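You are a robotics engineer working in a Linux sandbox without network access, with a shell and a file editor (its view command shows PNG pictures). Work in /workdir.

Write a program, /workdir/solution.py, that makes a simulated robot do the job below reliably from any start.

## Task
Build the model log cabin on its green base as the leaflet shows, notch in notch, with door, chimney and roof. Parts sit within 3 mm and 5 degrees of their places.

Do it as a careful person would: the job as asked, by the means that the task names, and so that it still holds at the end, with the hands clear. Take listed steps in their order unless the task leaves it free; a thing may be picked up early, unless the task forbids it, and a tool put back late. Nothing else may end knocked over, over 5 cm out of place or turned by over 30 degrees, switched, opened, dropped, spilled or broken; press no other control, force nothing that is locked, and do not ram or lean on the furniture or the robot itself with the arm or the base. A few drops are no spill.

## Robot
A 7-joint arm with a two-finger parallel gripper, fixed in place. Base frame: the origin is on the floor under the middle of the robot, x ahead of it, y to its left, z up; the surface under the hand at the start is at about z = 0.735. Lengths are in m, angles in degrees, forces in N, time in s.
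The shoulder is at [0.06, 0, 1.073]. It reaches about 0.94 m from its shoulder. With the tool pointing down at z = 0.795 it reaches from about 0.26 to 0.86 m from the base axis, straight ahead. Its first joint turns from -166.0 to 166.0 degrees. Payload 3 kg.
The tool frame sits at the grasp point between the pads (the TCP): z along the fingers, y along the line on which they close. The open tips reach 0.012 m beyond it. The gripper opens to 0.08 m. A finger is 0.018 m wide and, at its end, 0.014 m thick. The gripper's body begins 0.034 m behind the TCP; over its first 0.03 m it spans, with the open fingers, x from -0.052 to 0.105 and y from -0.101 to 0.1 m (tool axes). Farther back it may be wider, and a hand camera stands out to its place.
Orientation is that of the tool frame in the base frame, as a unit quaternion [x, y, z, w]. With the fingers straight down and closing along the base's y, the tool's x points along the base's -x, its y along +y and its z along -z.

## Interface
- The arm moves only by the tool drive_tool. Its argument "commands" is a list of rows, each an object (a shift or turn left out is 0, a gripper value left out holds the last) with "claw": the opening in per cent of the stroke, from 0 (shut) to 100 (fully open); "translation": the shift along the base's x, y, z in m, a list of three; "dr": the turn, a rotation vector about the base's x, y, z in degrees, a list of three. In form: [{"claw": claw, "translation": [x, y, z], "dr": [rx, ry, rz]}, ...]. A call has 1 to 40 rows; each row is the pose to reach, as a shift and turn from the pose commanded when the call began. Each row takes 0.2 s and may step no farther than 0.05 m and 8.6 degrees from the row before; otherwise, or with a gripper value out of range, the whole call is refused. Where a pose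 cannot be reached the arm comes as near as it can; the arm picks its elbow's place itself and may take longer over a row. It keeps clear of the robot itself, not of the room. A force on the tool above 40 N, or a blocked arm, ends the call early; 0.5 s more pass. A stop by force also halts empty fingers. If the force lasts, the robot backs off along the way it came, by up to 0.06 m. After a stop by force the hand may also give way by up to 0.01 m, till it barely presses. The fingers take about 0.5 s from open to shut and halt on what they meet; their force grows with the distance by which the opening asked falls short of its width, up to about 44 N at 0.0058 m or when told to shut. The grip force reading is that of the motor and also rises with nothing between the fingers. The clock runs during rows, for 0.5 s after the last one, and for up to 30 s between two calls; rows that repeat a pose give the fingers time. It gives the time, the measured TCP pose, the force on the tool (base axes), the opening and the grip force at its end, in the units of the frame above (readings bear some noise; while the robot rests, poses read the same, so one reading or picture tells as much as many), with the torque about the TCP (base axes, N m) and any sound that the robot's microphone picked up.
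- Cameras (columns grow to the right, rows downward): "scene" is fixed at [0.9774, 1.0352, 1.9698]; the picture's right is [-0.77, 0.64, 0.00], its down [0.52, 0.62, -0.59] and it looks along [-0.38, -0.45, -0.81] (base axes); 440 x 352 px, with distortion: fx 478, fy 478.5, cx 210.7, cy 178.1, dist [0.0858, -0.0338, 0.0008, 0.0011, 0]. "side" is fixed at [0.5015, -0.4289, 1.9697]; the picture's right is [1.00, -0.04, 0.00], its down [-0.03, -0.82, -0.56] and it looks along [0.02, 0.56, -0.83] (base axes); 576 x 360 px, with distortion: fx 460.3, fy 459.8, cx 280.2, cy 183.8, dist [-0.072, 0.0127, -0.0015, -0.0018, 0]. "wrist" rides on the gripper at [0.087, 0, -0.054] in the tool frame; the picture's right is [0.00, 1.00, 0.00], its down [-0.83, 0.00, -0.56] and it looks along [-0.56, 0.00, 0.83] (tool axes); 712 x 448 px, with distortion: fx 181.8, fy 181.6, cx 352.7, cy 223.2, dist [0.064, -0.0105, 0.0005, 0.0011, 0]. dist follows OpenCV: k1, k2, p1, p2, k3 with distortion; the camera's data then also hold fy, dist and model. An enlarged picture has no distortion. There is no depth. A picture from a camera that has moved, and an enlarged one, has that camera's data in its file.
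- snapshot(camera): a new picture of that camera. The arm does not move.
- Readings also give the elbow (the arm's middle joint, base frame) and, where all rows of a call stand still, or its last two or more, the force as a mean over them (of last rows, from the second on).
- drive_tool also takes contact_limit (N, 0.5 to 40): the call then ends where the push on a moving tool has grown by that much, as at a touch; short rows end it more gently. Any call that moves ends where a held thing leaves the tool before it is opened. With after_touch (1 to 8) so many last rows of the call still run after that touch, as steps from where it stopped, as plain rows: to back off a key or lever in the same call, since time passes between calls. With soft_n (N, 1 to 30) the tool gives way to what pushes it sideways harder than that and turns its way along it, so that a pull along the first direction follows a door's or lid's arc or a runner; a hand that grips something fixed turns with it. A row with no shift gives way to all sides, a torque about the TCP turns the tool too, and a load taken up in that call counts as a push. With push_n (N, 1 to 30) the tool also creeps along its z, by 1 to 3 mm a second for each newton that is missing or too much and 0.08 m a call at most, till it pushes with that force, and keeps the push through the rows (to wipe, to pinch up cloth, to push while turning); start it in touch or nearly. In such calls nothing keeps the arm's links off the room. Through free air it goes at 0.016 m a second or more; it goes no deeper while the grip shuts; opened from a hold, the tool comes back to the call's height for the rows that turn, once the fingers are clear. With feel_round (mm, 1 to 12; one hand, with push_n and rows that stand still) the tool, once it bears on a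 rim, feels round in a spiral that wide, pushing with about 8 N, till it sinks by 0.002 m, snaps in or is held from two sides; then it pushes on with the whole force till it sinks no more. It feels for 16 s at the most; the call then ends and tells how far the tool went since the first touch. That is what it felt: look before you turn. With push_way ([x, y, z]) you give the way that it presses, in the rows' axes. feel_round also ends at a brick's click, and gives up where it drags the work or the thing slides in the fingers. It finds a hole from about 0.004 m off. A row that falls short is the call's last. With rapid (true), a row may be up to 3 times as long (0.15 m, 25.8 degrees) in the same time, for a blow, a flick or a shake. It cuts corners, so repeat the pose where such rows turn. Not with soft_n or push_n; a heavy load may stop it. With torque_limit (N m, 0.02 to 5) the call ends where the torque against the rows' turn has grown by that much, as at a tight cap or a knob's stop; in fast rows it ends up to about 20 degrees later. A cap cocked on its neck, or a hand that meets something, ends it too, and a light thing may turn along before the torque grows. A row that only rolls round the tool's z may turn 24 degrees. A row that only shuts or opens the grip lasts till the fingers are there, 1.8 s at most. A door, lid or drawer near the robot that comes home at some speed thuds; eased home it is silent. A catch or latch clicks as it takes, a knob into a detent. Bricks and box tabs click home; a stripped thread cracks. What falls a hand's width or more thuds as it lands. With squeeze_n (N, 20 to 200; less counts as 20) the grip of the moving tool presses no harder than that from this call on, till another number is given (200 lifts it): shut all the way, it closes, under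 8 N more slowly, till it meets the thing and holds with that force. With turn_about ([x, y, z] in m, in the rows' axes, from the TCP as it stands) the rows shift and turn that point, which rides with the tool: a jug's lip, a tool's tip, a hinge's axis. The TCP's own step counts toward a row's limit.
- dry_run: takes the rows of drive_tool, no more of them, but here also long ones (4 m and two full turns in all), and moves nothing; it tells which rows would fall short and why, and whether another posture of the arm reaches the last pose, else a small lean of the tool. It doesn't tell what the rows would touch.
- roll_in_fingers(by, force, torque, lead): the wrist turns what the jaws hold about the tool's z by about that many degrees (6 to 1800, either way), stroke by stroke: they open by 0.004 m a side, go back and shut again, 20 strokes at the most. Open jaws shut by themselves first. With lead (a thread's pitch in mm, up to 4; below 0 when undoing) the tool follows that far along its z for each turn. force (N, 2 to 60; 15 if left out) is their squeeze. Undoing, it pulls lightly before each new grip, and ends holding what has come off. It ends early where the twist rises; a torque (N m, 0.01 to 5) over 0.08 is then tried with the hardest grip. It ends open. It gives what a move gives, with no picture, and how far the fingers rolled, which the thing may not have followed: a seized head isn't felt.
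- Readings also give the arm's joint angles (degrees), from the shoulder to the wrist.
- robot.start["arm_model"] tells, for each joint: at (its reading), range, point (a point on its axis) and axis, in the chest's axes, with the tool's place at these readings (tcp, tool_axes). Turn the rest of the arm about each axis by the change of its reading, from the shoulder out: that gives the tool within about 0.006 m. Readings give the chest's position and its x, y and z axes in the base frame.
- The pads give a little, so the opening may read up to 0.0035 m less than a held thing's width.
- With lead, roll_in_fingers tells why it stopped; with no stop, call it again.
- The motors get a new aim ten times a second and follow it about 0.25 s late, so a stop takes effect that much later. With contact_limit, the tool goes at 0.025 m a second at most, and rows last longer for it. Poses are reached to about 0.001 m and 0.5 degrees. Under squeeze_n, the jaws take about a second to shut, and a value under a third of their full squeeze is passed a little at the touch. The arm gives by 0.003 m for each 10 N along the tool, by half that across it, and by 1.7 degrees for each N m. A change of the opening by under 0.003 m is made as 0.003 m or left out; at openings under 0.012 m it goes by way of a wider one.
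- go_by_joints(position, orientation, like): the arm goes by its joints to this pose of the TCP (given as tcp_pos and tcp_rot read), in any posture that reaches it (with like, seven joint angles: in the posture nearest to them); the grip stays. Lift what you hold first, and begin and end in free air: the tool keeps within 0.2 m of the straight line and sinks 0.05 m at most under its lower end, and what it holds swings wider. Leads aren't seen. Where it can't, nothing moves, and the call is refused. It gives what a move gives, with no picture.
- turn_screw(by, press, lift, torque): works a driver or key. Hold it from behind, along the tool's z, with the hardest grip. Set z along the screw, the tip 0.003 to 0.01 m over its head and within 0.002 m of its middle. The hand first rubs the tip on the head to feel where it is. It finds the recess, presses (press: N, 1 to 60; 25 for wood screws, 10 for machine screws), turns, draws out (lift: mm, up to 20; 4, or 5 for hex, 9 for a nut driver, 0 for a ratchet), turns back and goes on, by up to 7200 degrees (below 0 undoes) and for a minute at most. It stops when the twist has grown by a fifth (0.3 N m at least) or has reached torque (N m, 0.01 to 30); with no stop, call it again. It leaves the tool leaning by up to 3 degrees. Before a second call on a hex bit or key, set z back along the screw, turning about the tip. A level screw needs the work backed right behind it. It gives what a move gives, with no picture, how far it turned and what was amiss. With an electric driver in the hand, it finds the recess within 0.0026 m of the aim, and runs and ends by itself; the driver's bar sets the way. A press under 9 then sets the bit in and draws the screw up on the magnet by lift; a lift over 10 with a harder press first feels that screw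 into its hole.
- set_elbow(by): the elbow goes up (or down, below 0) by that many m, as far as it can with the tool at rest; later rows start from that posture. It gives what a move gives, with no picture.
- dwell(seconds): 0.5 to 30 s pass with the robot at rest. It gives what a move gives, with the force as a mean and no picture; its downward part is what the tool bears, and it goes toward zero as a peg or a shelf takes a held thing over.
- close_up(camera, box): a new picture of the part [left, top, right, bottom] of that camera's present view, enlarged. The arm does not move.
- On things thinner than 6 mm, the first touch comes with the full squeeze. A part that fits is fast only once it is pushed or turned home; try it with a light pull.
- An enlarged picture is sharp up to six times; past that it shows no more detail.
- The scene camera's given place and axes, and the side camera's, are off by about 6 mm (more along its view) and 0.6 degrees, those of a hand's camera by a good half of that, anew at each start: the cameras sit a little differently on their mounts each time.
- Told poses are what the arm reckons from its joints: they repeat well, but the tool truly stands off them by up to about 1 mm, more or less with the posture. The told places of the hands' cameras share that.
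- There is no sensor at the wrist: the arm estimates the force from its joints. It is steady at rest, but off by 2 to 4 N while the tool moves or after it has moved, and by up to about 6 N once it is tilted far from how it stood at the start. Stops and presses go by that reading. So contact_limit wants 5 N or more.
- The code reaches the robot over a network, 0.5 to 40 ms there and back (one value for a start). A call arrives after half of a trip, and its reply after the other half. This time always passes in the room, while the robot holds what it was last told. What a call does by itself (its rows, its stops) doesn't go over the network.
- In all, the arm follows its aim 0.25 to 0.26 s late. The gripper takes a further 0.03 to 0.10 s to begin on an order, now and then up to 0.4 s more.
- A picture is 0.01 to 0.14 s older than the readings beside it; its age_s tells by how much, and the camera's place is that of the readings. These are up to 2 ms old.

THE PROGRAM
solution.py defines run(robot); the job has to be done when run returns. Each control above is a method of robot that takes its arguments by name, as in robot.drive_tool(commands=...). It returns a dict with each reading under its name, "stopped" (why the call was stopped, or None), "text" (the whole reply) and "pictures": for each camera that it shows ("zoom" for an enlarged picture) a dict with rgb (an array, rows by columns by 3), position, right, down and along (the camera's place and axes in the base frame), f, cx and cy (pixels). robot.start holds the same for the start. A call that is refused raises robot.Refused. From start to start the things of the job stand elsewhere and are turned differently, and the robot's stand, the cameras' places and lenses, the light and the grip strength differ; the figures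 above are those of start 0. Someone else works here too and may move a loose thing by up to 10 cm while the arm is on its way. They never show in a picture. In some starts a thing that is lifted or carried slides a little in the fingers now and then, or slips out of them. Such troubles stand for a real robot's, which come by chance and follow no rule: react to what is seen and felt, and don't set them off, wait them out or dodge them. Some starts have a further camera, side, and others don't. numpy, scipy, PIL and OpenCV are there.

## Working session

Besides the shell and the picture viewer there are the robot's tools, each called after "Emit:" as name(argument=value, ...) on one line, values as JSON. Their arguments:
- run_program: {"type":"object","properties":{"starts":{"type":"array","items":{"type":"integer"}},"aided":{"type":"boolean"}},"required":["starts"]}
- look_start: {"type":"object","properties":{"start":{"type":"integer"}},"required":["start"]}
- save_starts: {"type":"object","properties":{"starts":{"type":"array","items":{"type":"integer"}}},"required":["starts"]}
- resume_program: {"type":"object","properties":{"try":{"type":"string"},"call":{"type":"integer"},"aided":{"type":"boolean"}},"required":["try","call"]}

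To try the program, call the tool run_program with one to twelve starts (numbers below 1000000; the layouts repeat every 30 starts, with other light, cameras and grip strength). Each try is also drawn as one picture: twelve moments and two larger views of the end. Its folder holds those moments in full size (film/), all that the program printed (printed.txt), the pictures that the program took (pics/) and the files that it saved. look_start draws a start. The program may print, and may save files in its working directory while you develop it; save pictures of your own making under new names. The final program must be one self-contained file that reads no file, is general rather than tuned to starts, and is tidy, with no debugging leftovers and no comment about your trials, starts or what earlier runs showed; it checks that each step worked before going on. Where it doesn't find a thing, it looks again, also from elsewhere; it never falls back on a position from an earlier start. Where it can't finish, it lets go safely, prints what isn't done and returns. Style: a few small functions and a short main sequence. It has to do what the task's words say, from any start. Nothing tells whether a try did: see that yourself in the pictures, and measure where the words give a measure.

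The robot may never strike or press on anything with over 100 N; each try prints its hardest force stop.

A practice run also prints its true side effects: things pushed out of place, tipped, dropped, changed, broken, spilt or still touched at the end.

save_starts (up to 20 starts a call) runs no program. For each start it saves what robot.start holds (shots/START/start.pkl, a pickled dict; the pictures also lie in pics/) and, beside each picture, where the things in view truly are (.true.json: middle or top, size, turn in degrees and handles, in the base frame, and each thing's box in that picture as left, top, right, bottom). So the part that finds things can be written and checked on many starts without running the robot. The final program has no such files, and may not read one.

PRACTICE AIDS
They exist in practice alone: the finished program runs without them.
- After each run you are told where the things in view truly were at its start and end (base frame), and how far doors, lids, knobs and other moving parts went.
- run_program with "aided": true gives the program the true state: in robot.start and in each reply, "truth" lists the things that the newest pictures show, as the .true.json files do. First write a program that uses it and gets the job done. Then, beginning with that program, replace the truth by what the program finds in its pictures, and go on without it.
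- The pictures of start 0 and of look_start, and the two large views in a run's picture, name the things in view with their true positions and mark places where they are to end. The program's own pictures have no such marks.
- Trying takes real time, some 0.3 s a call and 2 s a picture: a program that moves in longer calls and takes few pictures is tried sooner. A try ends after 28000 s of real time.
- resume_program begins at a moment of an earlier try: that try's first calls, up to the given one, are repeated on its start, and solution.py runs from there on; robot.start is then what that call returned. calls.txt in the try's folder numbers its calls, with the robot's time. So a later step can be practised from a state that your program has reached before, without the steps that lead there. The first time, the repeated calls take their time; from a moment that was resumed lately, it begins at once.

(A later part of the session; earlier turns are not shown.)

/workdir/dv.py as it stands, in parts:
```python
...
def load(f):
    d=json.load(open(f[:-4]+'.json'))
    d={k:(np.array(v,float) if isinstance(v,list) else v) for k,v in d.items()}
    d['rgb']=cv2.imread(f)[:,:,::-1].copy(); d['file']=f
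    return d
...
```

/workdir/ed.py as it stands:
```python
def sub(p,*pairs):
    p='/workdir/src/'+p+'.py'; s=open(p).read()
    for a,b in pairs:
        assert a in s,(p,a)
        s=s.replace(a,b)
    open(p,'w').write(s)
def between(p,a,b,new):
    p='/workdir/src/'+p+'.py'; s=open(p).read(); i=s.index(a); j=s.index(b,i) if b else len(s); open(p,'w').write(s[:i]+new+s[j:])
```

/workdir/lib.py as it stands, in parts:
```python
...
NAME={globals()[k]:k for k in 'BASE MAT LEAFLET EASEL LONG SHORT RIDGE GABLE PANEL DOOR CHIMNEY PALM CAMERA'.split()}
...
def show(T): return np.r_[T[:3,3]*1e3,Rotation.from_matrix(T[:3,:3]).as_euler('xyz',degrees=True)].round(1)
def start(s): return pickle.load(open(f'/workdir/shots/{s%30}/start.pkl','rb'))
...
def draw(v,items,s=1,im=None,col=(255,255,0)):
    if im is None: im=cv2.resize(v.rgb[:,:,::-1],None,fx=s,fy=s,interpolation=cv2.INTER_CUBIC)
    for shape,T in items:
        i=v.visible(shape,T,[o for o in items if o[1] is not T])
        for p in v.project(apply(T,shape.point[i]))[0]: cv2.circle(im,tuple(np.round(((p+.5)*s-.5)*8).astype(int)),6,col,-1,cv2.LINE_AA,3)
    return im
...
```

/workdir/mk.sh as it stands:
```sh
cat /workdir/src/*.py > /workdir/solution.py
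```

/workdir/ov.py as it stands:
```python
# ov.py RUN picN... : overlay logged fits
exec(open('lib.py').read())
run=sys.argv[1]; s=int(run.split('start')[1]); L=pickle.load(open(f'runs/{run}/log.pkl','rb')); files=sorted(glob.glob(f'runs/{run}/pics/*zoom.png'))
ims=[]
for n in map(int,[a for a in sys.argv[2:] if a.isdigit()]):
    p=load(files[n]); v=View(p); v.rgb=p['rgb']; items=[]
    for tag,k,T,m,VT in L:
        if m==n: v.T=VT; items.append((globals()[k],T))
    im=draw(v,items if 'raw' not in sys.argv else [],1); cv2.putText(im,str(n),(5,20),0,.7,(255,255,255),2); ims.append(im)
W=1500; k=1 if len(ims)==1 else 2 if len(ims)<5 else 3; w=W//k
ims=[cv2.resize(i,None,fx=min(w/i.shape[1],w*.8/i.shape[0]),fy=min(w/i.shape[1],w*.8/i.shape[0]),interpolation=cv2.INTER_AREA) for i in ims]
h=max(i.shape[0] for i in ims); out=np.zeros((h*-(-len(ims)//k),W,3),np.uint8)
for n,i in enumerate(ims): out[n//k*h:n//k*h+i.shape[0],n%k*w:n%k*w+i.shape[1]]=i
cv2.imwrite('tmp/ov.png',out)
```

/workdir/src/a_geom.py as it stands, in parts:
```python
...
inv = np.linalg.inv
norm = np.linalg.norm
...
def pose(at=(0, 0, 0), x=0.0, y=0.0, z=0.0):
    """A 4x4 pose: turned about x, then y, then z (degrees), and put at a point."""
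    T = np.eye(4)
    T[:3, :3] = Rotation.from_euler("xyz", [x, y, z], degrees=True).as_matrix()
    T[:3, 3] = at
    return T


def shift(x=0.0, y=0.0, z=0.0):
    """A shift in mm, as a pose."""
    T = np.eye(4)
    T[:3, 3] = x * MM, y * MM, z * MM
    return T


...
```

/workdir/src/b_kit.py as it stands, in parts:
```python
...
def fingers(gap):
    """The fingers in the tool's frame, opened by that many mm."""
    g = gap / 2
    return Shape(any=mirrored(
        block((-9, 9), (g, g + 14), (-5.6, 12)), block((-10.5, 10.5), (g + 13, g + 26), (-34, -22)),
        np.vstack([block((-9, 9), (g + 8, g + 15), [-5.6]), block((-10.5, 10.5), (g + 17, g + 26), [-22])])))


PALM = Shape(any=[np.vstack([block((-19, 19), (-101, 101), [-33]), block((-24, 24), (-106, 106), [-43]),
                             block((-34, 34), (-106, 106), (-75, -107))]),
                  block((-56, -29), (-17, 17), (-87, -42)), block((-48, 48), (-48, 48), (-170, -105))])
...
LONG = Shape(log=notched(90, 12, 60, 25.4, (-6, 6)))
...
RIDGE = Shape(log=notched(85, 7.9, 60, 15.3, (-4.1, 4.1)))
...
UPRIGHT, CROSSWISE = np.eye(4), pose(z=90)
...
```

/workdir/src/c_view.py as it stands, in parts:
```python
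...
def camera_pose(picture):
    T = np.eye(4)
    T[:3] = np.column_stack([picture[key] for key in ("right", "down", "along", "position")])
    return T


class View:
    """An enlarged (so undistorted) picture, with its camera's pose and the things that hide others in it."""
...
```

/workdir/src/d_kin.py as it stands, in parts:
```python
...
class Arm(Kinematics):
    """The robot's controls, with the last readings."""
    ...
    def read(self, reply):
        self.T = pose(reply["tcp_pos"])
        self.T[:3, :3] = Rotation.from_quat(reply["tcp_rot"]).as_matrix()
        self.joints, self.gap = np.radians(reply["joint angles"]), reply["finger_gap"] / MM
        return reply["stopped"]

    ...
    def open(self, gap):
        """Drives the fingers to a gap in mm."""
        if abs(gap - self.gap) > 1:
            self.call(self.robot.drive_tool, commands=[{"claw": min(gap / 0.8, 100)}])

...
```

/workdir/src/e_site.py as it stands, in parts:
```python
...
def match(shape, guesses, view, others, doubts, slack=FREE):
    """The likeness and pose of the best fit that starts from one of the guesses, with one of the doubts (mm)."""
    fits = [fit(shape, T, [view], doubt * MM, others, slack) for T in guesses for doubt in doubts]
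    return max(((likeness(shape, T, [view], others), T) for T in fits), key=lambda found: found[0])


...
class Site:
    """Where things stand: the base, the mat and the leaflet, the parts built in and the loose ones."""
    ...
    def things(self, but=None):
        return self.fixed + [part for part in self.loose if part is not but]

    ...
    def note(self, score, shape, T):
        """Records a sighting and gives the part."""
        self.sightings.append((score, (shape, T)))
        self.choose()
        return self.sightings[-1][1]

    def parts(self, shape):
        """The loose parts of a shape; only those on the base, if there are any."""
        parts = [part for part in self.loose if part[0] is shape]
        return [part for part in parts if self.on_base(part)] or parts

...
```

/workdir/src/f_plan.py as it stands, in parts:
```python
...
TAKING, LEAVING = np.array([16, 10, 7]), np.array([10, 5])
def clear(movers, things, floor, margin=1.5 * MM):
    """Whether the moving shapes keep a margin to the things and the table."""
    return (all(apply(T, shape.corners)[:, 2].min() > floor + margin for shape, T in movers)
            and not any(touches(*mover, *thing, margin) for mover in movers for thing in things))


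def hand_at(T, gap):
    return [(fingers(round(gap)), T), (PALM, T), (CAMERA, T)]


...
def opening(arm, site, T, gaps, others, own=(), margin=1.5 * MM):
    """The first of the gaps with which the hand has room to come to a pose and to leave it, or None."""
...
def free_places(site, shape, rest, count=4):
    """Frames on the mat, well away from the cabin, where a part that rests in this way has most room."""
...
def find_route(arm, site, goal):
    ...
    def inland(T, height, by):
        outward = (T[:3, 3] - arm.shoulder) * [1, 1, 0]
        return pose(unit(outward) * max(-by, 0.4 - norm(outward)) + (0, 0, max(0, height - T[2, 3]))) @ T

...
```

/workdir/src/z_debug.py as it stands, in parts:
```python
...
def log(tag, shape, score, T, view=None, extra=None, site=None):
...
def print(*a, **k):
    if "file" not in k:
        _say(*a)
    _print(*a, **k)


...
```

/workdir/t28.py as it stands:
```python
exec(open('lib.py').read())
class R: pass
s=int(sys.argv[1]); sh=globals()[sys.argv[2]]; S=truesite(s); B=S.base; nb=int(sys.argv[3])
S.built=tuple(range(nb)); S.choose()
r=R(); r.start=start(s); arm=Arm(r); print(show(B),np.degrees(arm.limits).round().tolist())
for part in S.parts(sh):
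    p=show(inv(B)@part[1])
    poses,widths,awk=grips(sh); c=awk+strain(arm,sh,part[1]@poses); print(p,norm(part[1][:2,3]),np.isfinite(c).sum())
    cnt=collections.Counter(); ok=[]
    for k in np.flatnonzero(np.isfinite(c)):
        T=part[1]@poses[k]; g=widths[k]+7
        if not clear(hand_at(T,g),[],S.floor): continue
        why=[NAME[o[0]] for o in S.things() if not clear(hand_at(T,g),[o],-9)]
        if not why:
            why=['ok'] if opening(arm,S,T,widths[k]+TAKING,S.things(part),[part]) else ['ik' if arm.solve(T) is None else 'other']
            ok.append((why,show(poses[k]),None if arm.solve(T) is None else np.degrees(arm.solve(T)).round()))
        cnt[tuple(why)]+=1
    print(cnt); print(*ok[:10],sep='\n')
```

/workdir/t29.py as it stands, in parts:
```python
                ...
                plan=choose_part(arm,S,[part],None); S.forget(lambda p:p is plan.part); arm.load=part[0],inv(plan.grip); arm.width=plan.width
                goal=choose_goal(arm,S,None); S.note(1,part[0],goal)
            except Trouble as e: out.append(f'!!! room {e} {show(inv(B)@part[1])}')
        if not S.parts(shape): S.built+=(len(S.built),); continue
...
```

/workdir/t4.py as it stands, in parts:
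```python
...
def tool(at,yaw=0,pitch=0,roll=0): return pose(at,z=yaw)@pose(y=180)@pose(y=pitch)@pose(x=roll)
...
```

```bash
cd /workdir && sed -i "s/except Trouble as e: out.append(f'!!! room {e} {show(inv(B)@part\[1\])}')/except Trouble as e: out.append(f'!!! room {len(S.built)} {e} {show(inv(B)@part[1])}'); pickle.dump((B,[(NAME[a],b) for a,b in S.fixtures],[(NAME[a],b) for a,b in S.loose],S.built),open('tmp\/dbg.pkl','wb'))/" t29.py && python t29.py 17 && cat > t30.py <<'E'
exec(open('lib.py').read())
class R: pass
s=17; B,fx,lo,built=pickle.load(open('tmp/dbg.pkl','rb')); S=Site(B); S.fixtures=[(globals()[a],b) for a,b in fx]; S.built=built
for a,b in lo: S.note(1,globals()[a],b)
r=R(); r.start=start(s); arm=Arm(r); part=S.parts(RIDGE)[0]
print([show(inv(B)@p) for p in free_places(S,RIDGE,UPRIGHT)])
for x in (0,5,-5):
  T=part[1]@pose(x=x)@shift(z=8)@pose(x=180)
  print([NAME[o[0]] for o in S.things() if not clear(hand_at(T,22),[o],-9)],opening(arm,S,T,15+TAKING,S.things(part),[part]))
E
python t30.py
```

```text
== 17 20s
  !!! room 11 no ridge pole can be gripped [  11.5 -160.   -10.1    0.     0.     0. ]
  !!! no ridge pole can be gripped [  11.5 -160.   -10.1    0.     0.     0. ] r=0.308
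[array([-243.1,  -97. ,  -10.1,    0. ,    0. ,   90. ]), array([-253.1,  -33. ,  -10.1,    0. ,    0. ,   90. ]), array([-303.1,  -97. ,  -10.1,    0. ,    0. ,   90. ]), array([-235.2, -164.1,  -10.1,    0. ,    0. ,    0. ])]
['LONG', 'LONG'] None
[] None
['LONG', 'LONG'] None
```

```bash
cd /workdir && python - <<'E'
from ed import *
between('f_plan','    tools = part[1] @ poses\n    plain','def find_route','''    tools, widths = part[1] @ poses[awkward < 0.6], widths[awkward < 0.6]
    plain = np.flatnonzero(tools[:, 2, 2] < tools[:, 2, 2].min() + 0.001)
    return not any(clear(hand_at(tools[k], widths[k] + 10), things, site.floor) for k in plain)


''')
E
sed -i "s/goal=choose_goal(arm,S,None); S.note(1,part\[0\],goal)/goal=choose_goal(arm,S,None); S.note(1,part[0],goal); out.append(f'room {len(S.built)} {NAME[part[0]]} {show(inv(B)@part[1])[:2]}') if part[0] is not RIDGE else 0/" t29.py
export OMP_NUM_THREADS=1; (timeout 570 python t29.py $(seq 0 2 29) > tmp/a.txt 2>&1 & timeout 570 python t29.py $(seq 1 2 29) > tmp/b.txt 2>&1; wait); cat tmp/a.txt tmp/b.txt | cut -c1-150 | tr '\n' ' ' | sed 's/  /\n/g' | grep .
```

```text
== 0 16s == 2 11s == 4 14s == 6 12s == 8 10s == 10 11s
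 LONG [-395.9
150.6
-15.
 -47.
 0.
-166. ] lean 12 35 w23.0 c3.4
 1s == 12 12s == 14 11s
 SHORT [241.2 -58.
 -6.
0.
0.
 -1. ] lean 0 0 w17.3 c3.5
 1s == 16 10s == 18 10s == 20 13s == 22 10s == 24 13s
 RIDGE [ -18.5 -186.
 -10.1
0.
 0.
-6. ] lean 5 5 w15 c0.8
NO ROUTE 0s == 26 10s == 28 11s == 1 13s == 3 11s == 5 11s == 7 11s == 9 15s == 11 15s == 13 13s == 15 10s == 17 10s == 19 10s == 21 11s == 23 11s
 LONG [-247.4
120.9
-15.
 0.
 0.
 178. ] lean 0 0 w17.3 c3.5
 0s == 25 11s == 27 11s == 29 22s 
```

```bash
cd /workdir && python - <<'E'
from ed import *
sub('f_plan',('0.4 - norm(outward)','0.32 - norm(outward)'))
E
python t29.py 24 29 && sh mk.sh
```

```text
== 24 14s
  RIDGE [ -18.5 -186.   -10.1    0.     0.    -6. ] lean 5 5 w15 c0.8  NO ROUTE 0s
== 29 21s
```

Emit:
run_program(starts=[0,1,12], aided=true)

```text
start 0: the program ran to its end; ended at 589 s after 480 calls; force stops 0; side effects: none; picture: runs/026_start0/film.png
truly, at the start (base frame, m): model cabin base middle [0.541, 0.418, 0.759], turned -45.0 degrees; long toy log middle [0.25, 0.469, 0.756], turned -45.0 degrees; long toy log middle [0.285, 0.504, 0.756], turned -45.0 degrees; short toy log middle [0.589, 0.13, 0.756], turned -45.0 degrees; short toy log middle [0.624, 0.165, 0.756], turned -45.0 degrees; long toy log middle [0.32, 0.54, 0.756], turned -45.0 degrees; long toy log middle [0.356, 0.575, 0.756], turned -45.0 degrees; short toy log middle [0.66, 0.2, 0.756], turned -45.0 degrees; short toy log middle [0.695, 0.236, 0.756], turned -45.0 degrees; long toy log middle [0.391, 0.61, 0.756], turned -45.0 degrees; long toy log middle [0.348, 0.802, 0.752], turned -80.0 degrees; toy gable middle [0.73, 0.271, 0.775], turned -45.0 degrees; toy roof panel middle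 [0.177, 0.723, 0.752], turned 125.0 degrees; toy gable middle [0.766, 0.306, 0.775], turned -45.0 degrees; toy roof panel middle [0.725, 0.05, 0.756], turned -128.0 degrees; toy ridge pole middle [0.426, 0.306, 0.752], turned -45.0 degrees
truly, at the end (base frame, m): model cabin base middle [0.54, 0.418, 0.759], turned -45.0 degrees; long toy log middle [0.563, 0.46, 0.799], turned -45.0 degrees; long toy log middle [0.563, 0.46, 0.823], turned -45.0 degrees; short toy log middle [0.574, 0.386, 0.786], turned -135.0 degrees; short toy log middle [0.488, 0.471, 0.786], turned -135.0 degrees; long toy log middle [0.499, 0.397, 0.799], turned -45.0 degrees; long toy log middle [0.5, 0.396, 0.774], turned -45.0 degrees; short toy log middle [0.574, 0.385, 0.811], turned -135.0 degrees; short toy log middle [0.489, 0.47, 0.811], turned -135.0 degrees; long toy log middle [0.563, 0.46, 0.774], turned -45.0 degrees; long toy log middle [0.5, 0.397, 0.823], turned -45.0 degrees; toy gable middle [0.574, 0.385, 0.855], turned -135.0 degrees; toy roof panel middle [0.498, 0.395, 0.872], turned 135.0 degrees; toy gable middle [0.489, 0.471, 0.855], turned -135.0 degrees; toy roof panel middle [0.565, 0.462, 0.872], turned -45.0 degrees; toy ridge pole middle [0.532, 0.429, 0.883], turned -45.0 degrees
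Trying again: the long log slipped out of the fingers
Trying again: the short log does not hold still in the fingers
Trying again: the short log does not hold still in the fingers
Trying again: the door does not go down

start 1: the program ran to its end; ended at 681 s after 517 calls; force stops 0; side effects: none; picture: runs/026_start1/film.png
truly, at the start (base frame, m): model cabin base middle [0.541, 0.348, 0.759], turned -45.0 degrees; long toy log middle [0.323, 0.246, 0.747], turned 138.0 degrees; long toy log middle [0.285, 0.434, 0.756], turned -45.0 degrees; short toy log middle [0.589, 0.059, 0.756], turned -45.0 degrees; short toy log middle [0.624, 0.094, 0.756], turned -45.0 degrees; long toy log middle [0.32, 0.469, 0.756], turned -45.0 degrees; long toy log middle [0.356, 0.504, 0.756], turned -45.0 degrees; short toy log middle [0.66, 0.13, 0.756], turned -45.0 degrees; short toy log middle [0.695, 0.165, 0.756], turned -45.0 degrees; long toy log middle [0.391, 0.54, 0.756], turned -45.0 degrees; long toy log middle [0.426, 0.575, 0.756], turned -45.0 degrees; toy gable middle [0.73, 0.2, 0.775], turned -45.0 degrees; toy roof panel middle [0.087, 0.647, 0.747], turned -147.0 degrees; toy gable middle [0.766, 0.236, 0.775], turned -45.0 degrees; toy roof panel middle [0.795, -0.04, 0.752], turned -172.0 degrees; toy ridge pole middle [0.426, 0.236, 0.752], turned -45.0 degrees
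truly, at the end (base frame, m): model cabin base middle [0.541, 0.348, 0.759], turned -45.0 degrees; long toy log middle [0.595, 0.464, 0.747], turned -42.0 degrees; long toy log middle [0.5, 0.325, 0.774], turned -45.0 degrees; short toy log middle [0.574, 0.314, 0.787], turned -135.0 degrees; short toy log middle [0.489, 0.399, 0.787], turned -135.0 degrees; long toy log middle [0.564, 0.389, 0.774], turned -45.0 degrees; long toy log middle [0.563, 0.387, 0.799], turned -45.0 degrees; short toy log middle [0.573, 0.312, 0.811], turned -135.0 degrees; short toy log middle [0.488, 0.397, 0.811], turned -135.0 degrees; long toy log middle [0.5, 0.323, 0.799], turned -45.0 degrees; long toy log middle [0.363, 0.539, 0.756], turned 43.0 degrees; toy gable middle [0.73, 0.2, 0.775], turned -45.0 degrees; toy roof panel middle [0.087, 0.647, 0.747], turned -147.0 degrees; toy gable middle [0.766, 0.236, 0.775], turned -45.0 degrees; toy roof panel middle [0.795, -0.04, 0.752], turned -172.0 degrees; toy ridge pole middle [0.232, 0.479, 0.752], turned -45.0 degrees
Trying again: the fingers have no room to set the long log down
Trying again: the long log is not where it was let go
Trying again: the arm fell short
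Trying again: the arm fell short
Trying again: the long log does not go down
Trying again: the long log does not go down
Trying again: the long log does not go down
Trying again: the long log does not go down
Trying again: the long log does not go down
Trying again: the long log does not go down
Trying again: the long log does not go down
Trying again: the long log does not go down
Trying again: the long log is not where it was
Trying again: the long log does not go down
Not done: the long log could not be seated

start 12: the program ran to its end; ended at 727 s after 585 calls; force stops 0; side effects: none; picture: runs/026_start12/film.png
truly, at the start (base frame, m): model cabin base middle [0.541, 0.489, 0.759], turned -45.0 degrees; long toy log middle [0.232, 0.489, 0.747], turned -48.0 degrees; long toy log middle [0.285, 0.575, 0.756], turned -45.0 degrees; short toy log middle [0.589, 0.2, 0.756], turned -45.0 degrees; short toy log middle [0.624, 0.235, 0.756], turned -45.0 degrees; long toy log middle [0.32, 0.61, 0.756], turned -45.0 degrees; long toy log middle [0.356, 0.646, 0.756], turned -45.0 degrees; short toy log middle [0.66, 0.271, 0.756], turned -45.0 degrees; short toy log middle [0.671, 0.329, 0.756], turned -45.0 degrees; long toy log middle [0.391, 0.681, 0.756], turned -45.0 degrees; long toy log middle [0.426, 0.716, 0.756], turned -45.0 degrees; toy gable middle [0.73, 0.342, 0.775], turned -45.0 degrees; toy roof panel middle [0.17, 0.786, 0.752], turned -63.0 degrees; toy gable middle [0.766, 0.377, 0.775], turned -45.0 degrees; toy roof panel middle [0.775, 0.12, 0.752], turned 117.0 degrees; toy ridge pole middle [0.381, 0.316, 0.743], turned 121.0 degrees
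truly, at the end (base frame, m): model cabin base middle [0.541, 0.489, 0.759], turned -45.0 degrees; long toy log middle [0.498, 0.467, 0.823], turned -45.0 degrees; long toy log middle [0.5, 0.467, 0.799], turned -45.0 degrees; short toy log middle [0.574, 0.457, 0.786], turned -135.0 degrees; short toy log middle [0.489, 0.542, 0.786], turned -135.0 degrees; long toy log middle [0.563, 0.531, 0.799], turned -45.0 degrees; long toy log middle [0.499, 0.467, 0.774], turned -45.0 degrees; short toy log middle [0.574, 0.456, 0.811], turned 45.0 degrees; short toy log middle [0.488, 0.541, 0.811], turned -135.0 degrees; long toy log middle [0.563, 0.531, 0.774], turned -45.0 degrees; long toy log middle [0.563, 0.53, 0.823], turned -45.0 degrees; toy gable middle [0.488, 0.541, 0.855], turned -135.0 degrees; toy roof panel middle [0.564, 0.532, 0.872], turned -45.0 degrees; toy gable middle [0.573, 0.456, 0.855], turned -135.0 degrees; toy roof panel middle [0.634, 0.591, 0.747], turned 138.0 degrees; toy ridge pole middle [0.531, 0.498, 0.883], turned 135.0 degrees
Trying again: the short log is not where it was
Trying again: no roof panel can be gripped
Trying again: the roof panel does not go down
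Trying again: the roof panel does not go down
Trying again: the roof panel does not go down
Trying again: the roof panel does not go down
Trying again: no roof panel can be gripped
Trying again: no roof panel is in sight
Trying again: no roof panel is in sight
Trying again: a place cannot be looked at
Trying again: no roof panel is in sight
Trying again: no roof panel is in sight
Trying again: a place cannot be looked at
Not done: the roof panel could not be seated
```

View /workdir/runs/026_start0/film.png

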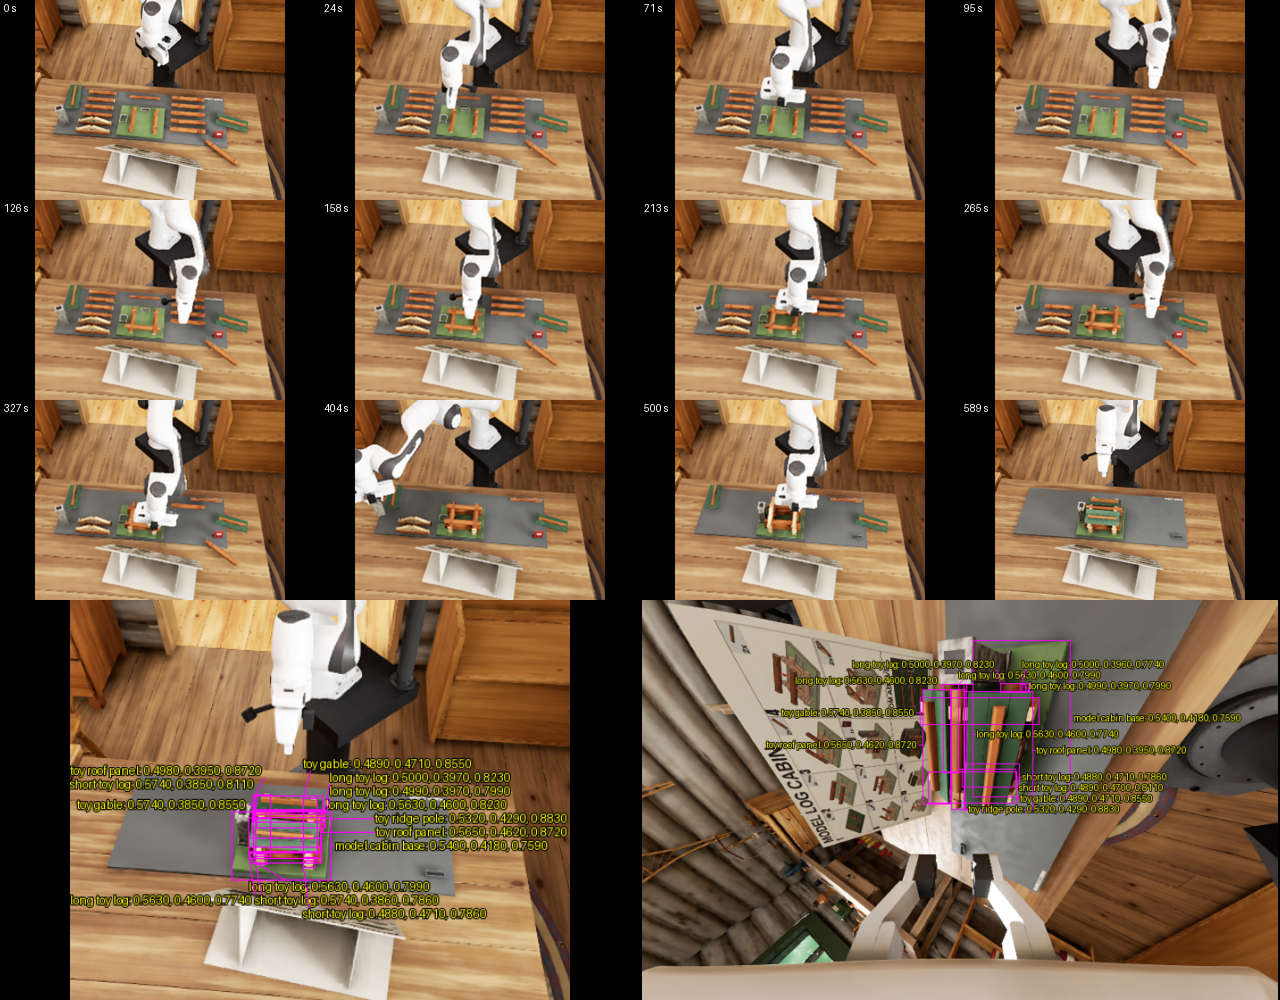

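```bash
cd /workdir; cat > lg.sh <<'E'
#!/bin/sh
# lg.sh RUN FROM TO : log lines between calls
awk -v a=$2 -v b=$3 '{n=substr($1,2)+0; if(n>=a&&n<=b) print}' runs/$1/log.txt | sed 's/  */ /g; s/\[ /[/g; s/stopped in row/row/; s/the force on the tool.*was ask[a-z]*//' | cut -c1-${4:-130}
E
chmod +x lg.sh; grep -n "Trying" runs/026_start0/log.txt; grep -B9 -A3 "hold still" runs/026_start0/log.txt | sed 's/  */ /g' | cut -c1-130 | head -40; grep -B7 -A8 "door does not" runs/026_start0/log.txt | sed 's/  */ /g' | cut -c1-130
```

```text
23:c45 Trying again: the long log slipped out of the fingers
108:c228 Trying again: the short log does not hold still in the fingers
127:c262 Trying again: the short log does not hold still in the fingers
164:c357 Trying again: the door does not go down
c218 load short log 0.64 [252.2 -70.4 34.6 0.9 -0. -0.8] [ 0.4 -0.1 -0.4 -0.6 -0.1 0.7] pic53
c221 load short log 0.59 [ 60.1 0.6 74.7 -1.7 0.3 -89.8] [-0.3 -0.3 -0.2 -1.9 -0.3 -0.2] pic54
c221 base 0.45 [-0. 0.4 0.3 -0. -0. -0.2] [-0.2 0.3 -0.3 -0. 0. -0.1] pic54
c223 load short log 0.58 [ 60.3 0.1 74.8 1.9 -0.1 -90.6] [0. 0.2 0.2 1.9 0.2 0.2] pic55
c223 base 0.47 [-0.2 0.3 0.1 -0. -0. -0.2] [-0.1 -0.1 -0.1 -0. 0. -0. ] pic55
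c225 load short log 0.56 [ 60.1 0.4 74.5 -2.3 -0.2 -90. ] [-0. -0.2 -0.1 -2.4 -0.1 -0.2] pic56
c225 base 0.47 [ 0.1 0.5 0.2 -0. -0. -0.2] [ 0.2 0.3 0. -0. 0. 0. ] pic56
c227 load short log 0.59 [ 60.1 0.1 73.7 1.7 0.1 -90.3] [ 0. -0.1 0. 1.9 0.1 0.1] pic57
c227 base 0.48 [ 0. 0.5 0.1 -0. -0. -0.2] [-0. -0. -0.1 -0. 0. -0. ] pic57
c228 Trying again: the short log does not hold still in the fingers
c233 load short log 0.55 [ 60.1 -0.1 74.7 -2.3 -0. -90.2] [-0.3 0.2 -0.2 -2.2 -0.1 -0.2] pic58
c233 base 0.44 [-0.1 0.7 0.2 -0. -0. -0.3] [-0.1 0.2 0.1 -0. 0. -0. ] pic58
c235 load short log 0.64 [ 59.9 0.9 74. 1.1 0.3 -90.1] [ 0.1 -0.2 0.1 1. -0.1 0. ] pic59
--
c250 load short log 0.61 [252.3 -20. 33.8 0.9 0.1 0.3] [ 0.6 0.2 0.1 0.8 -0.2 -0.4] pic62
c255 load short log 0.61 [-60.7 0.1 74.7 -2. -0.5 -90.8] [-0. -0.4 0.4 -2.1 0.2 -0. ] pic63
c255 base 0.53 [-0. 0.4 0.3 -0. -0. -0.3] [-0. 0. 0.4 -0. 0. -0.1] pic63
c257 load short log 0.55 [-59.8 1.6 74.9 1.9 -0. -90.4] [-0.3 0.2 -0.1 2.1 0.2 0. ] pic64
c257 base 0.48 [-0.1 0.5 0.5 -0. -0. -0.3] [-0.1 0.1 0.2 0. 0. 0. ] pic64
c259 load short log 0.58 [-60.3 -0.1 74.2 -3.7 -0. -90.3] [ 0.2 -0.4 -0. -3.7 -0.1 0. ] pic65
c259 base 0.51 [-0.1 0.5 0.4 -0. -0. -0.3] [ 0.1 -0. -0.1 0. 0. -0. ] pic65
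c261 load short log 0.59 [-59.5 1.5 74.3 2.3 0.1 -90.3] [ 0.1 0.2 0.2 2.4 -0.1 0.2] pic66
c261 base 0.5 [ 0.1 0.4 0.4 -0. -0. -0.3] [ 0.2 -0.1 0. -0. 0. -0. ] pic66
c262 Trying again: the short log does not hold still in the fingers
c267 load short log 0.55 [-59.8 0.9 75.3 -1.3 -0.1 -90.3] [ 0.1 -0. 0.2 -1. 0.1 0. ] pic67
c267 base 0.5 [ 0.1 0.2 0.4 -0. -0. -0.3] [-0. -0.2 0. -0. 0. -0. ] pic67
c270 down short log None [-59.6 0.3 50.1 0. -0. -89.9] [ 0.2 0.2 -0.4 0. -0. -0.4] 
c339 seated chimney 0.74 [ 107.9 0.6 1.4 -0.1 0.4 -179.8] [-0.8 -0.3 0.8 -0.2 0.4 0.3] pic81
c344 sight door 0.78 [-380. 52.4 -18.4 -0.1 -0.1 -180. ] pic82
c344 take door 0.36 [-380. 48.3 33.6 179.9 0.1 -90. ] [ -0. 4. 52. 180. 0. 90.] 
c349 load door 0.7 [-380.2 53.3 22.2 -1.5 0.3 179.7] [ 0.2 0.3 -0.2 0.4 -1.2 0.3] pic83
c354 load door 0.65 [ 0.5 -67.2 25.5 0.4 0. 180. ] [ 0.3 -0.4 -0.2 -0. 0.4 -0.1] pic84
c354 base 0.35 [ 0.3 0.3 0.4 -0. 0. -0.1] [ 0.4 -0.1 -0.1 0. 0. 0. ] pic84
c357 down door None [ 0.1 -66.1 3.5 0.3 -0.2 179.8] [-0.9 -0. -3.1 -0.2 0.3 0.1] 
c357 Trying again: the door does not go down
c361 load door 0.68 [ 0.2 -66.3 22.2 -0.5 -0.2 -180. ] [ 0.2 0.3 2.8 -0.3 -0.2 -0.2] pic85
c361 base 0.36 [ 0. 0.4 0.3 -0. 0. -0.1] [-0.3 0.1 -0.2 0. 0. 0. ] pic85
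c363 load door 0.7 [ 0.4 -66.6 25.5 -0.2 -0.1 -179.9] [ 0. -0.3 -0.2 0.1 -0.2 -0.1] pic86
c363 base 0.4 [ 0.2 0.5 0.4 -0. 0. -0.1] [ 0.2 0. 0.1 0. 0. -0. ] pic86
c366 down door None [ 0.6 -66.7 0.7 0.1 -0. 179.5] [-0.1 -0.5 -0.3 -0. 0.1 0.4] 
c369 base 0.4 [ 0.1 0.5 0.3 -0. 0. -0.1] [-0.1 0.1 -0.1 -0. 0. -0. ] pic87
c369 seated door 0.78 [ 0.2 -68.3 0.1 1.3 -0.1 179.7] [-0.2 1.7 -0.3 1.3 -0.1 -0.2] pic87
c375 sight gable 0.66 [252. 29.6 -6.1 -0. 0. -0. ] pic88
```

```bash
cd /workdir && grep -n "Trying" runs/026_start1/log.txt | head -5; n=$(grep -m1 "no room" runs/026_start1/log.txt | cut -d' ' -f1 | tr -d c); ./lg.sh 026_start1 $((n-25)) $((n+110)) | head -60
```

```text
116:c253 Trying again: the fingers have no room to set the long log down
122:c264 Trying again: the long log is not where it was let go
128:c284 Trying again: the arm fell short
131:c290 Trying again: the arm fell short
140:c340 Trying again: the long log does not go down
c229 load short log 0.57 [-60.1 -0.5 74.5 -1.1 -0.6 -89.9] [-0. -0.2 0.3 -1.2 0.5 0.2] pic59
c229 base 0.47 [-0.1 -0. -0.1 0. -0. -0. ] [-0. -0.1 0.1 0. 0. -0.1] pic59
c232 down short log None [-59.9 -0.1 49.6 -0.2 0.2 -89.9] [0.2 -0. -0.7 -0.2 -0.2 -0.2] 
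c235 base 0.56 [-0.1 0.1 -0.1 0. -0. -0. ] [0. 0.2 -0. 0. 0. 0. ] pic60
c235 seated short log 0.6 [-59.8 -0.4 50.7 0. -1.4 -89.6] [0.6 0.3 1.6 0. -1.4 0.5] pic60
c240 sight long log 0.63 [-68.8 -225.6 -14.6 94. -0.2 2.7] pic61
c243 sight long log 0.65 [-68.8 -225.8 -14.8 92.9 0.1 2.8] pic62
c243 take long log 2.29 [-50.7 -226.7 -7.1 167.1 -0.1 -177.2] [18. 7.9 1.4 -100. 0. -180. ] 
c248 load long log 0.62 [-67.7 -226.1 24.5 92.6 -0.1 2.8] [-0.7 -0.3 0.5 0.2 -0.1 0.3] pic63
c253 load long log 0.5 [-0.4 44.7 90.5 47.7 -0.1 179.9] [-0.2 0.5 0.2 -2.6 -0.1 -0.1] pic64
c253 base 0.43 [0.2 -0.5 -0.4 0. -0. 0. ] [0.3 -0.7 -0.3 0. -0. 0.1] pic64
c253 Trying again: the fingers have no room to set the long log down
c258 load long log 0.5 [-0.1 44.3 92.5 58.9 0.1 -180. ] [-0. -0.1 -0.2 1.2 0.1 0. ] pic65
c258 base 0.58 [0.2 -0.4 -0.1 0. -0. -0. ] [-0.1 0.2 0.3 0. -0. -0. ] pic65
c261 down long log None [0.3 43.9 67.7 60.1 0.1 -179.9] [0.1 0.6 -0.5 -0.1 0. -0.1] 
c264 base 0.57 [-0. -0.4 -0.2 0. -0. 0.1] [-0.2 -0.1 -0.1 0. -0. 0.1] pic66
c264 seated long log 0.23 [-1. 39.1 80.2 52.9 7.9 176.9] [0.9 13.9 1.7 -7. 1.2 -8.4] pic66
c264 Trying again: the long log is not where it was let go
c274 sight long log 0.73 [-228.2 80. -6.7 2.4 -0. -0.1] pic68
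c275 take long log 2.72 [-313.3 79.8 1. -177.5 -15. -0.7] [-85.1 0. 7.7 180. -15. 0. ] 
c280 load long log 0.61 [-225.8 80.2 37.9 1.7 -1.7 -0.3] [2.2 -0.6 -1.1 -0.4 1.9 -0.1] pic69
c283 load long log 0.66 [-1.8 43.6 82.8 -0.4 1.2 -0.2] [-1.8 0.5 1.4 -0.5 -1.5 0. ] pic70
c283 base 0.43 [0.3 0.2 -0. 0. -0. 0.1] [0.3 0.7 0.2 0. 0. 0. ] pic70
c284 Trying again: the arm fell short
c289 load long log 0.64 [0.2 45.4 88.4 -0.8 -0.9 0.1] [-0.2 -0.2 -0.1 -0.8 0.4 -0.2] pic71
c289 base 0.33 [0.3 0.4 0.1 0. -0. -0. ] [0. 0.1 0.2 0. 0. -0.1] pic71
c290 Trying again: the arm fell short
c295 ! drive_tool row 12:  [-1.3, -0.5, -0.8] 0.0224 []
c329 sight long log 0.72 [-227.8 79.5 -6.3 1.4 0.1 -0.4] pic83
c330 take long log 2.87 [-312.8 79.9 1.6 -178.5 -14.9 -0.8] [-85.1 0. 7.7 180. -15. 0. ] 
c335 load long log 0.68 [-227. 78.3 33.3 -1. 0.2 -1.1] [0.6 -0.1 0.8 -2.3 -0.2 -0.3] pic84
c338 load long log 0.66 [0.7 45.6 87.5 -0.9 -0.5 -0.2] [0.4 -0.4 0.2 -0.9 0.5 -0.2] pic85
c338 base 0.32 [1.6 0.4 0. 0. 0. 0. ] [1.3 -0. -0.1 0. 0. 0.1] pic85
c340 ! drive_tool row 1:  [-1.8, 2.2, 0.8] 0.0224 []
c340 down long log row 1: the force on the tool [0.9 45.2 76.7 -0.1 0.2 -0.2] [3.4 -1.2 -15.2 -0.1 -0.2 0.3] 
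c340 Trying again: the long log does not go down
c345 load long log 0.65 [1.5 46.6 87.3 0.9 -0.8 0.4] [-0.2 0.1 -0.1 1.1 0.6 0.1] pic86
c345 base 0.31 [2.4 0.4 0.1 0. 0. 0.1] [0.8 0. 0.1 0. 0. 0.1] pic86
c347 ! drive_tool row 1:  [-1.7, 0.9, 0.8] 0.0224 []
c347 down long log row 1: the force on the tool [1.6 45.2 77. -0. -0.2 -0.1] [3. -0.7 -14.8 -0.1 0.2 0.2] 
c347 Trying again: the long log does not go down
c362 sight long log 0.76 [-227.3 79.2 -6.4 2.5 -0. -0.6] pic88
```

```bash
cd /workdir && python ov.py 026_start1 64 65 66 67 70 86 raw; grep -n "c284\|c283\|^283\|^284" runs/026_start1/calls.txt | cut -c1-300; sed -n 283,286p runs/026_start1/calls.txt | cut -c1-250
```

```text
283:283 374.1 s close_up
284:284 375.4 s drive_tool
283 374.1 s close_up
284 375.4 s drive_tool
285 376.3 s drive_tool
286 377.4 s drive_tool
```

View /workdir/tmp/ov.png

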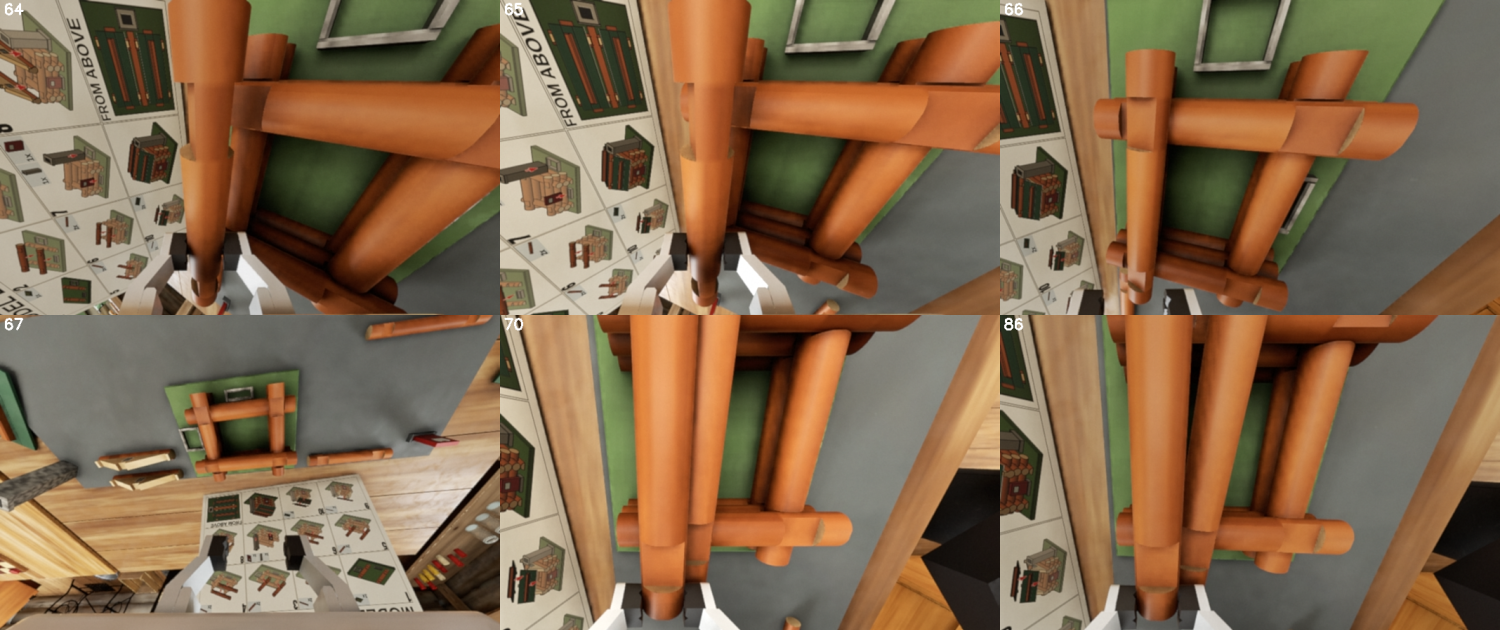

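```bash
cd /workdir && cat >> lib.py <<'E'

def logged(run,n,gap=None):
    """view n of a run with logged camera pose, and its log entries"""
    L=pickle.load(open(f'/workdir/runs/{run}/log.pkl','rb')); p=load(sorted(glob.glob(f'/workdir/runs/{run}/pics/*zoom.png'))[n])
    sn=pickle.load(open(f'/workdir/runs/{run}/snaps.pkl','rb'))[0]
    v=View(p,sn['mount']); v.rgb=p['rgb']; v.tool=camera_pose(p)@inv(sn['eye'])
    if gap: v.screens=[(fingers(gap),v.tool),(PALM,v.tool@shift(z=-2))]
    return v,[(tag,globals()[k],T) for tag,k,T,m,VT in L if m==n],sn
E
cat > t32.py <<'E'
exec(open('lib.py').read())
v,E,sn=logged('026_start1',66,33); B=E[0][2]; S=Site(B); S.fixtures=[(globals()[k],T) for k,T in sn['fixtures']]; S.built=tuple(range(8))
G=B@shift(0,45,67.6); best=[]
for r in range(-90,90,15):
    t=time.time(); sc,T=match(LONG,[G@pose(x=r)],v,S.fixed,(1.5,4)); best.append((sc,T)); print(r,round(sc,2),show(inv(B)@T),round(time.time()-t,2))
T=max(best,key=lambda x:x[0])[1]
cv2.imwrite('tmp/ov.png',np.hstack([draw(v,[(LONG,G@pose(z=180,x=60))],1),draw(v,[(LONG,T)],1)]))
E
python t32.py
```

```text
-90 0.3 [   0.3   39.7   65.4 -131.2    0.3    0.4] 0.04
-75 0.49 [  0.4  37.6  65.3 -83.1  -0.2  -0.1] 0.04
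-60 0.25 [ -0.7  39.7  79.8 -57.   -7.7  -3.1] 0.04
-45 0.25 [ -0.9  39.4  80.9 -57.1  -8.3  -3.3] 0.04
-30 0.22 [  0.   39.   67.7 -72.6  -1.4  -0.2] 0.04
-15 0.7 [  0.4  37.7  65.1 -22.7   0.   -0.1] 0.04
0 0.66 [  0.4  37.5  65.8 -20.2  -0.4  -0.2] 0.04
15 0.6 [ 0.4 37.6 65.3  2.9 -0.1 -0.1] 0.04
30 0.54 [ 0.4 37.5 65.8 16.  -0.4 -0.2] 0.04
45 0.57 [ 0.4 37.7 65.2 31.7 -0.1 -0.1] 0.04
60 0.28 [ 0.3 39.7 64.9 20.5  0.7  0.2] 0.04
75 0.3 [ 0.3 39.6 65.7 32.9  0.   0.5] 0.04
```

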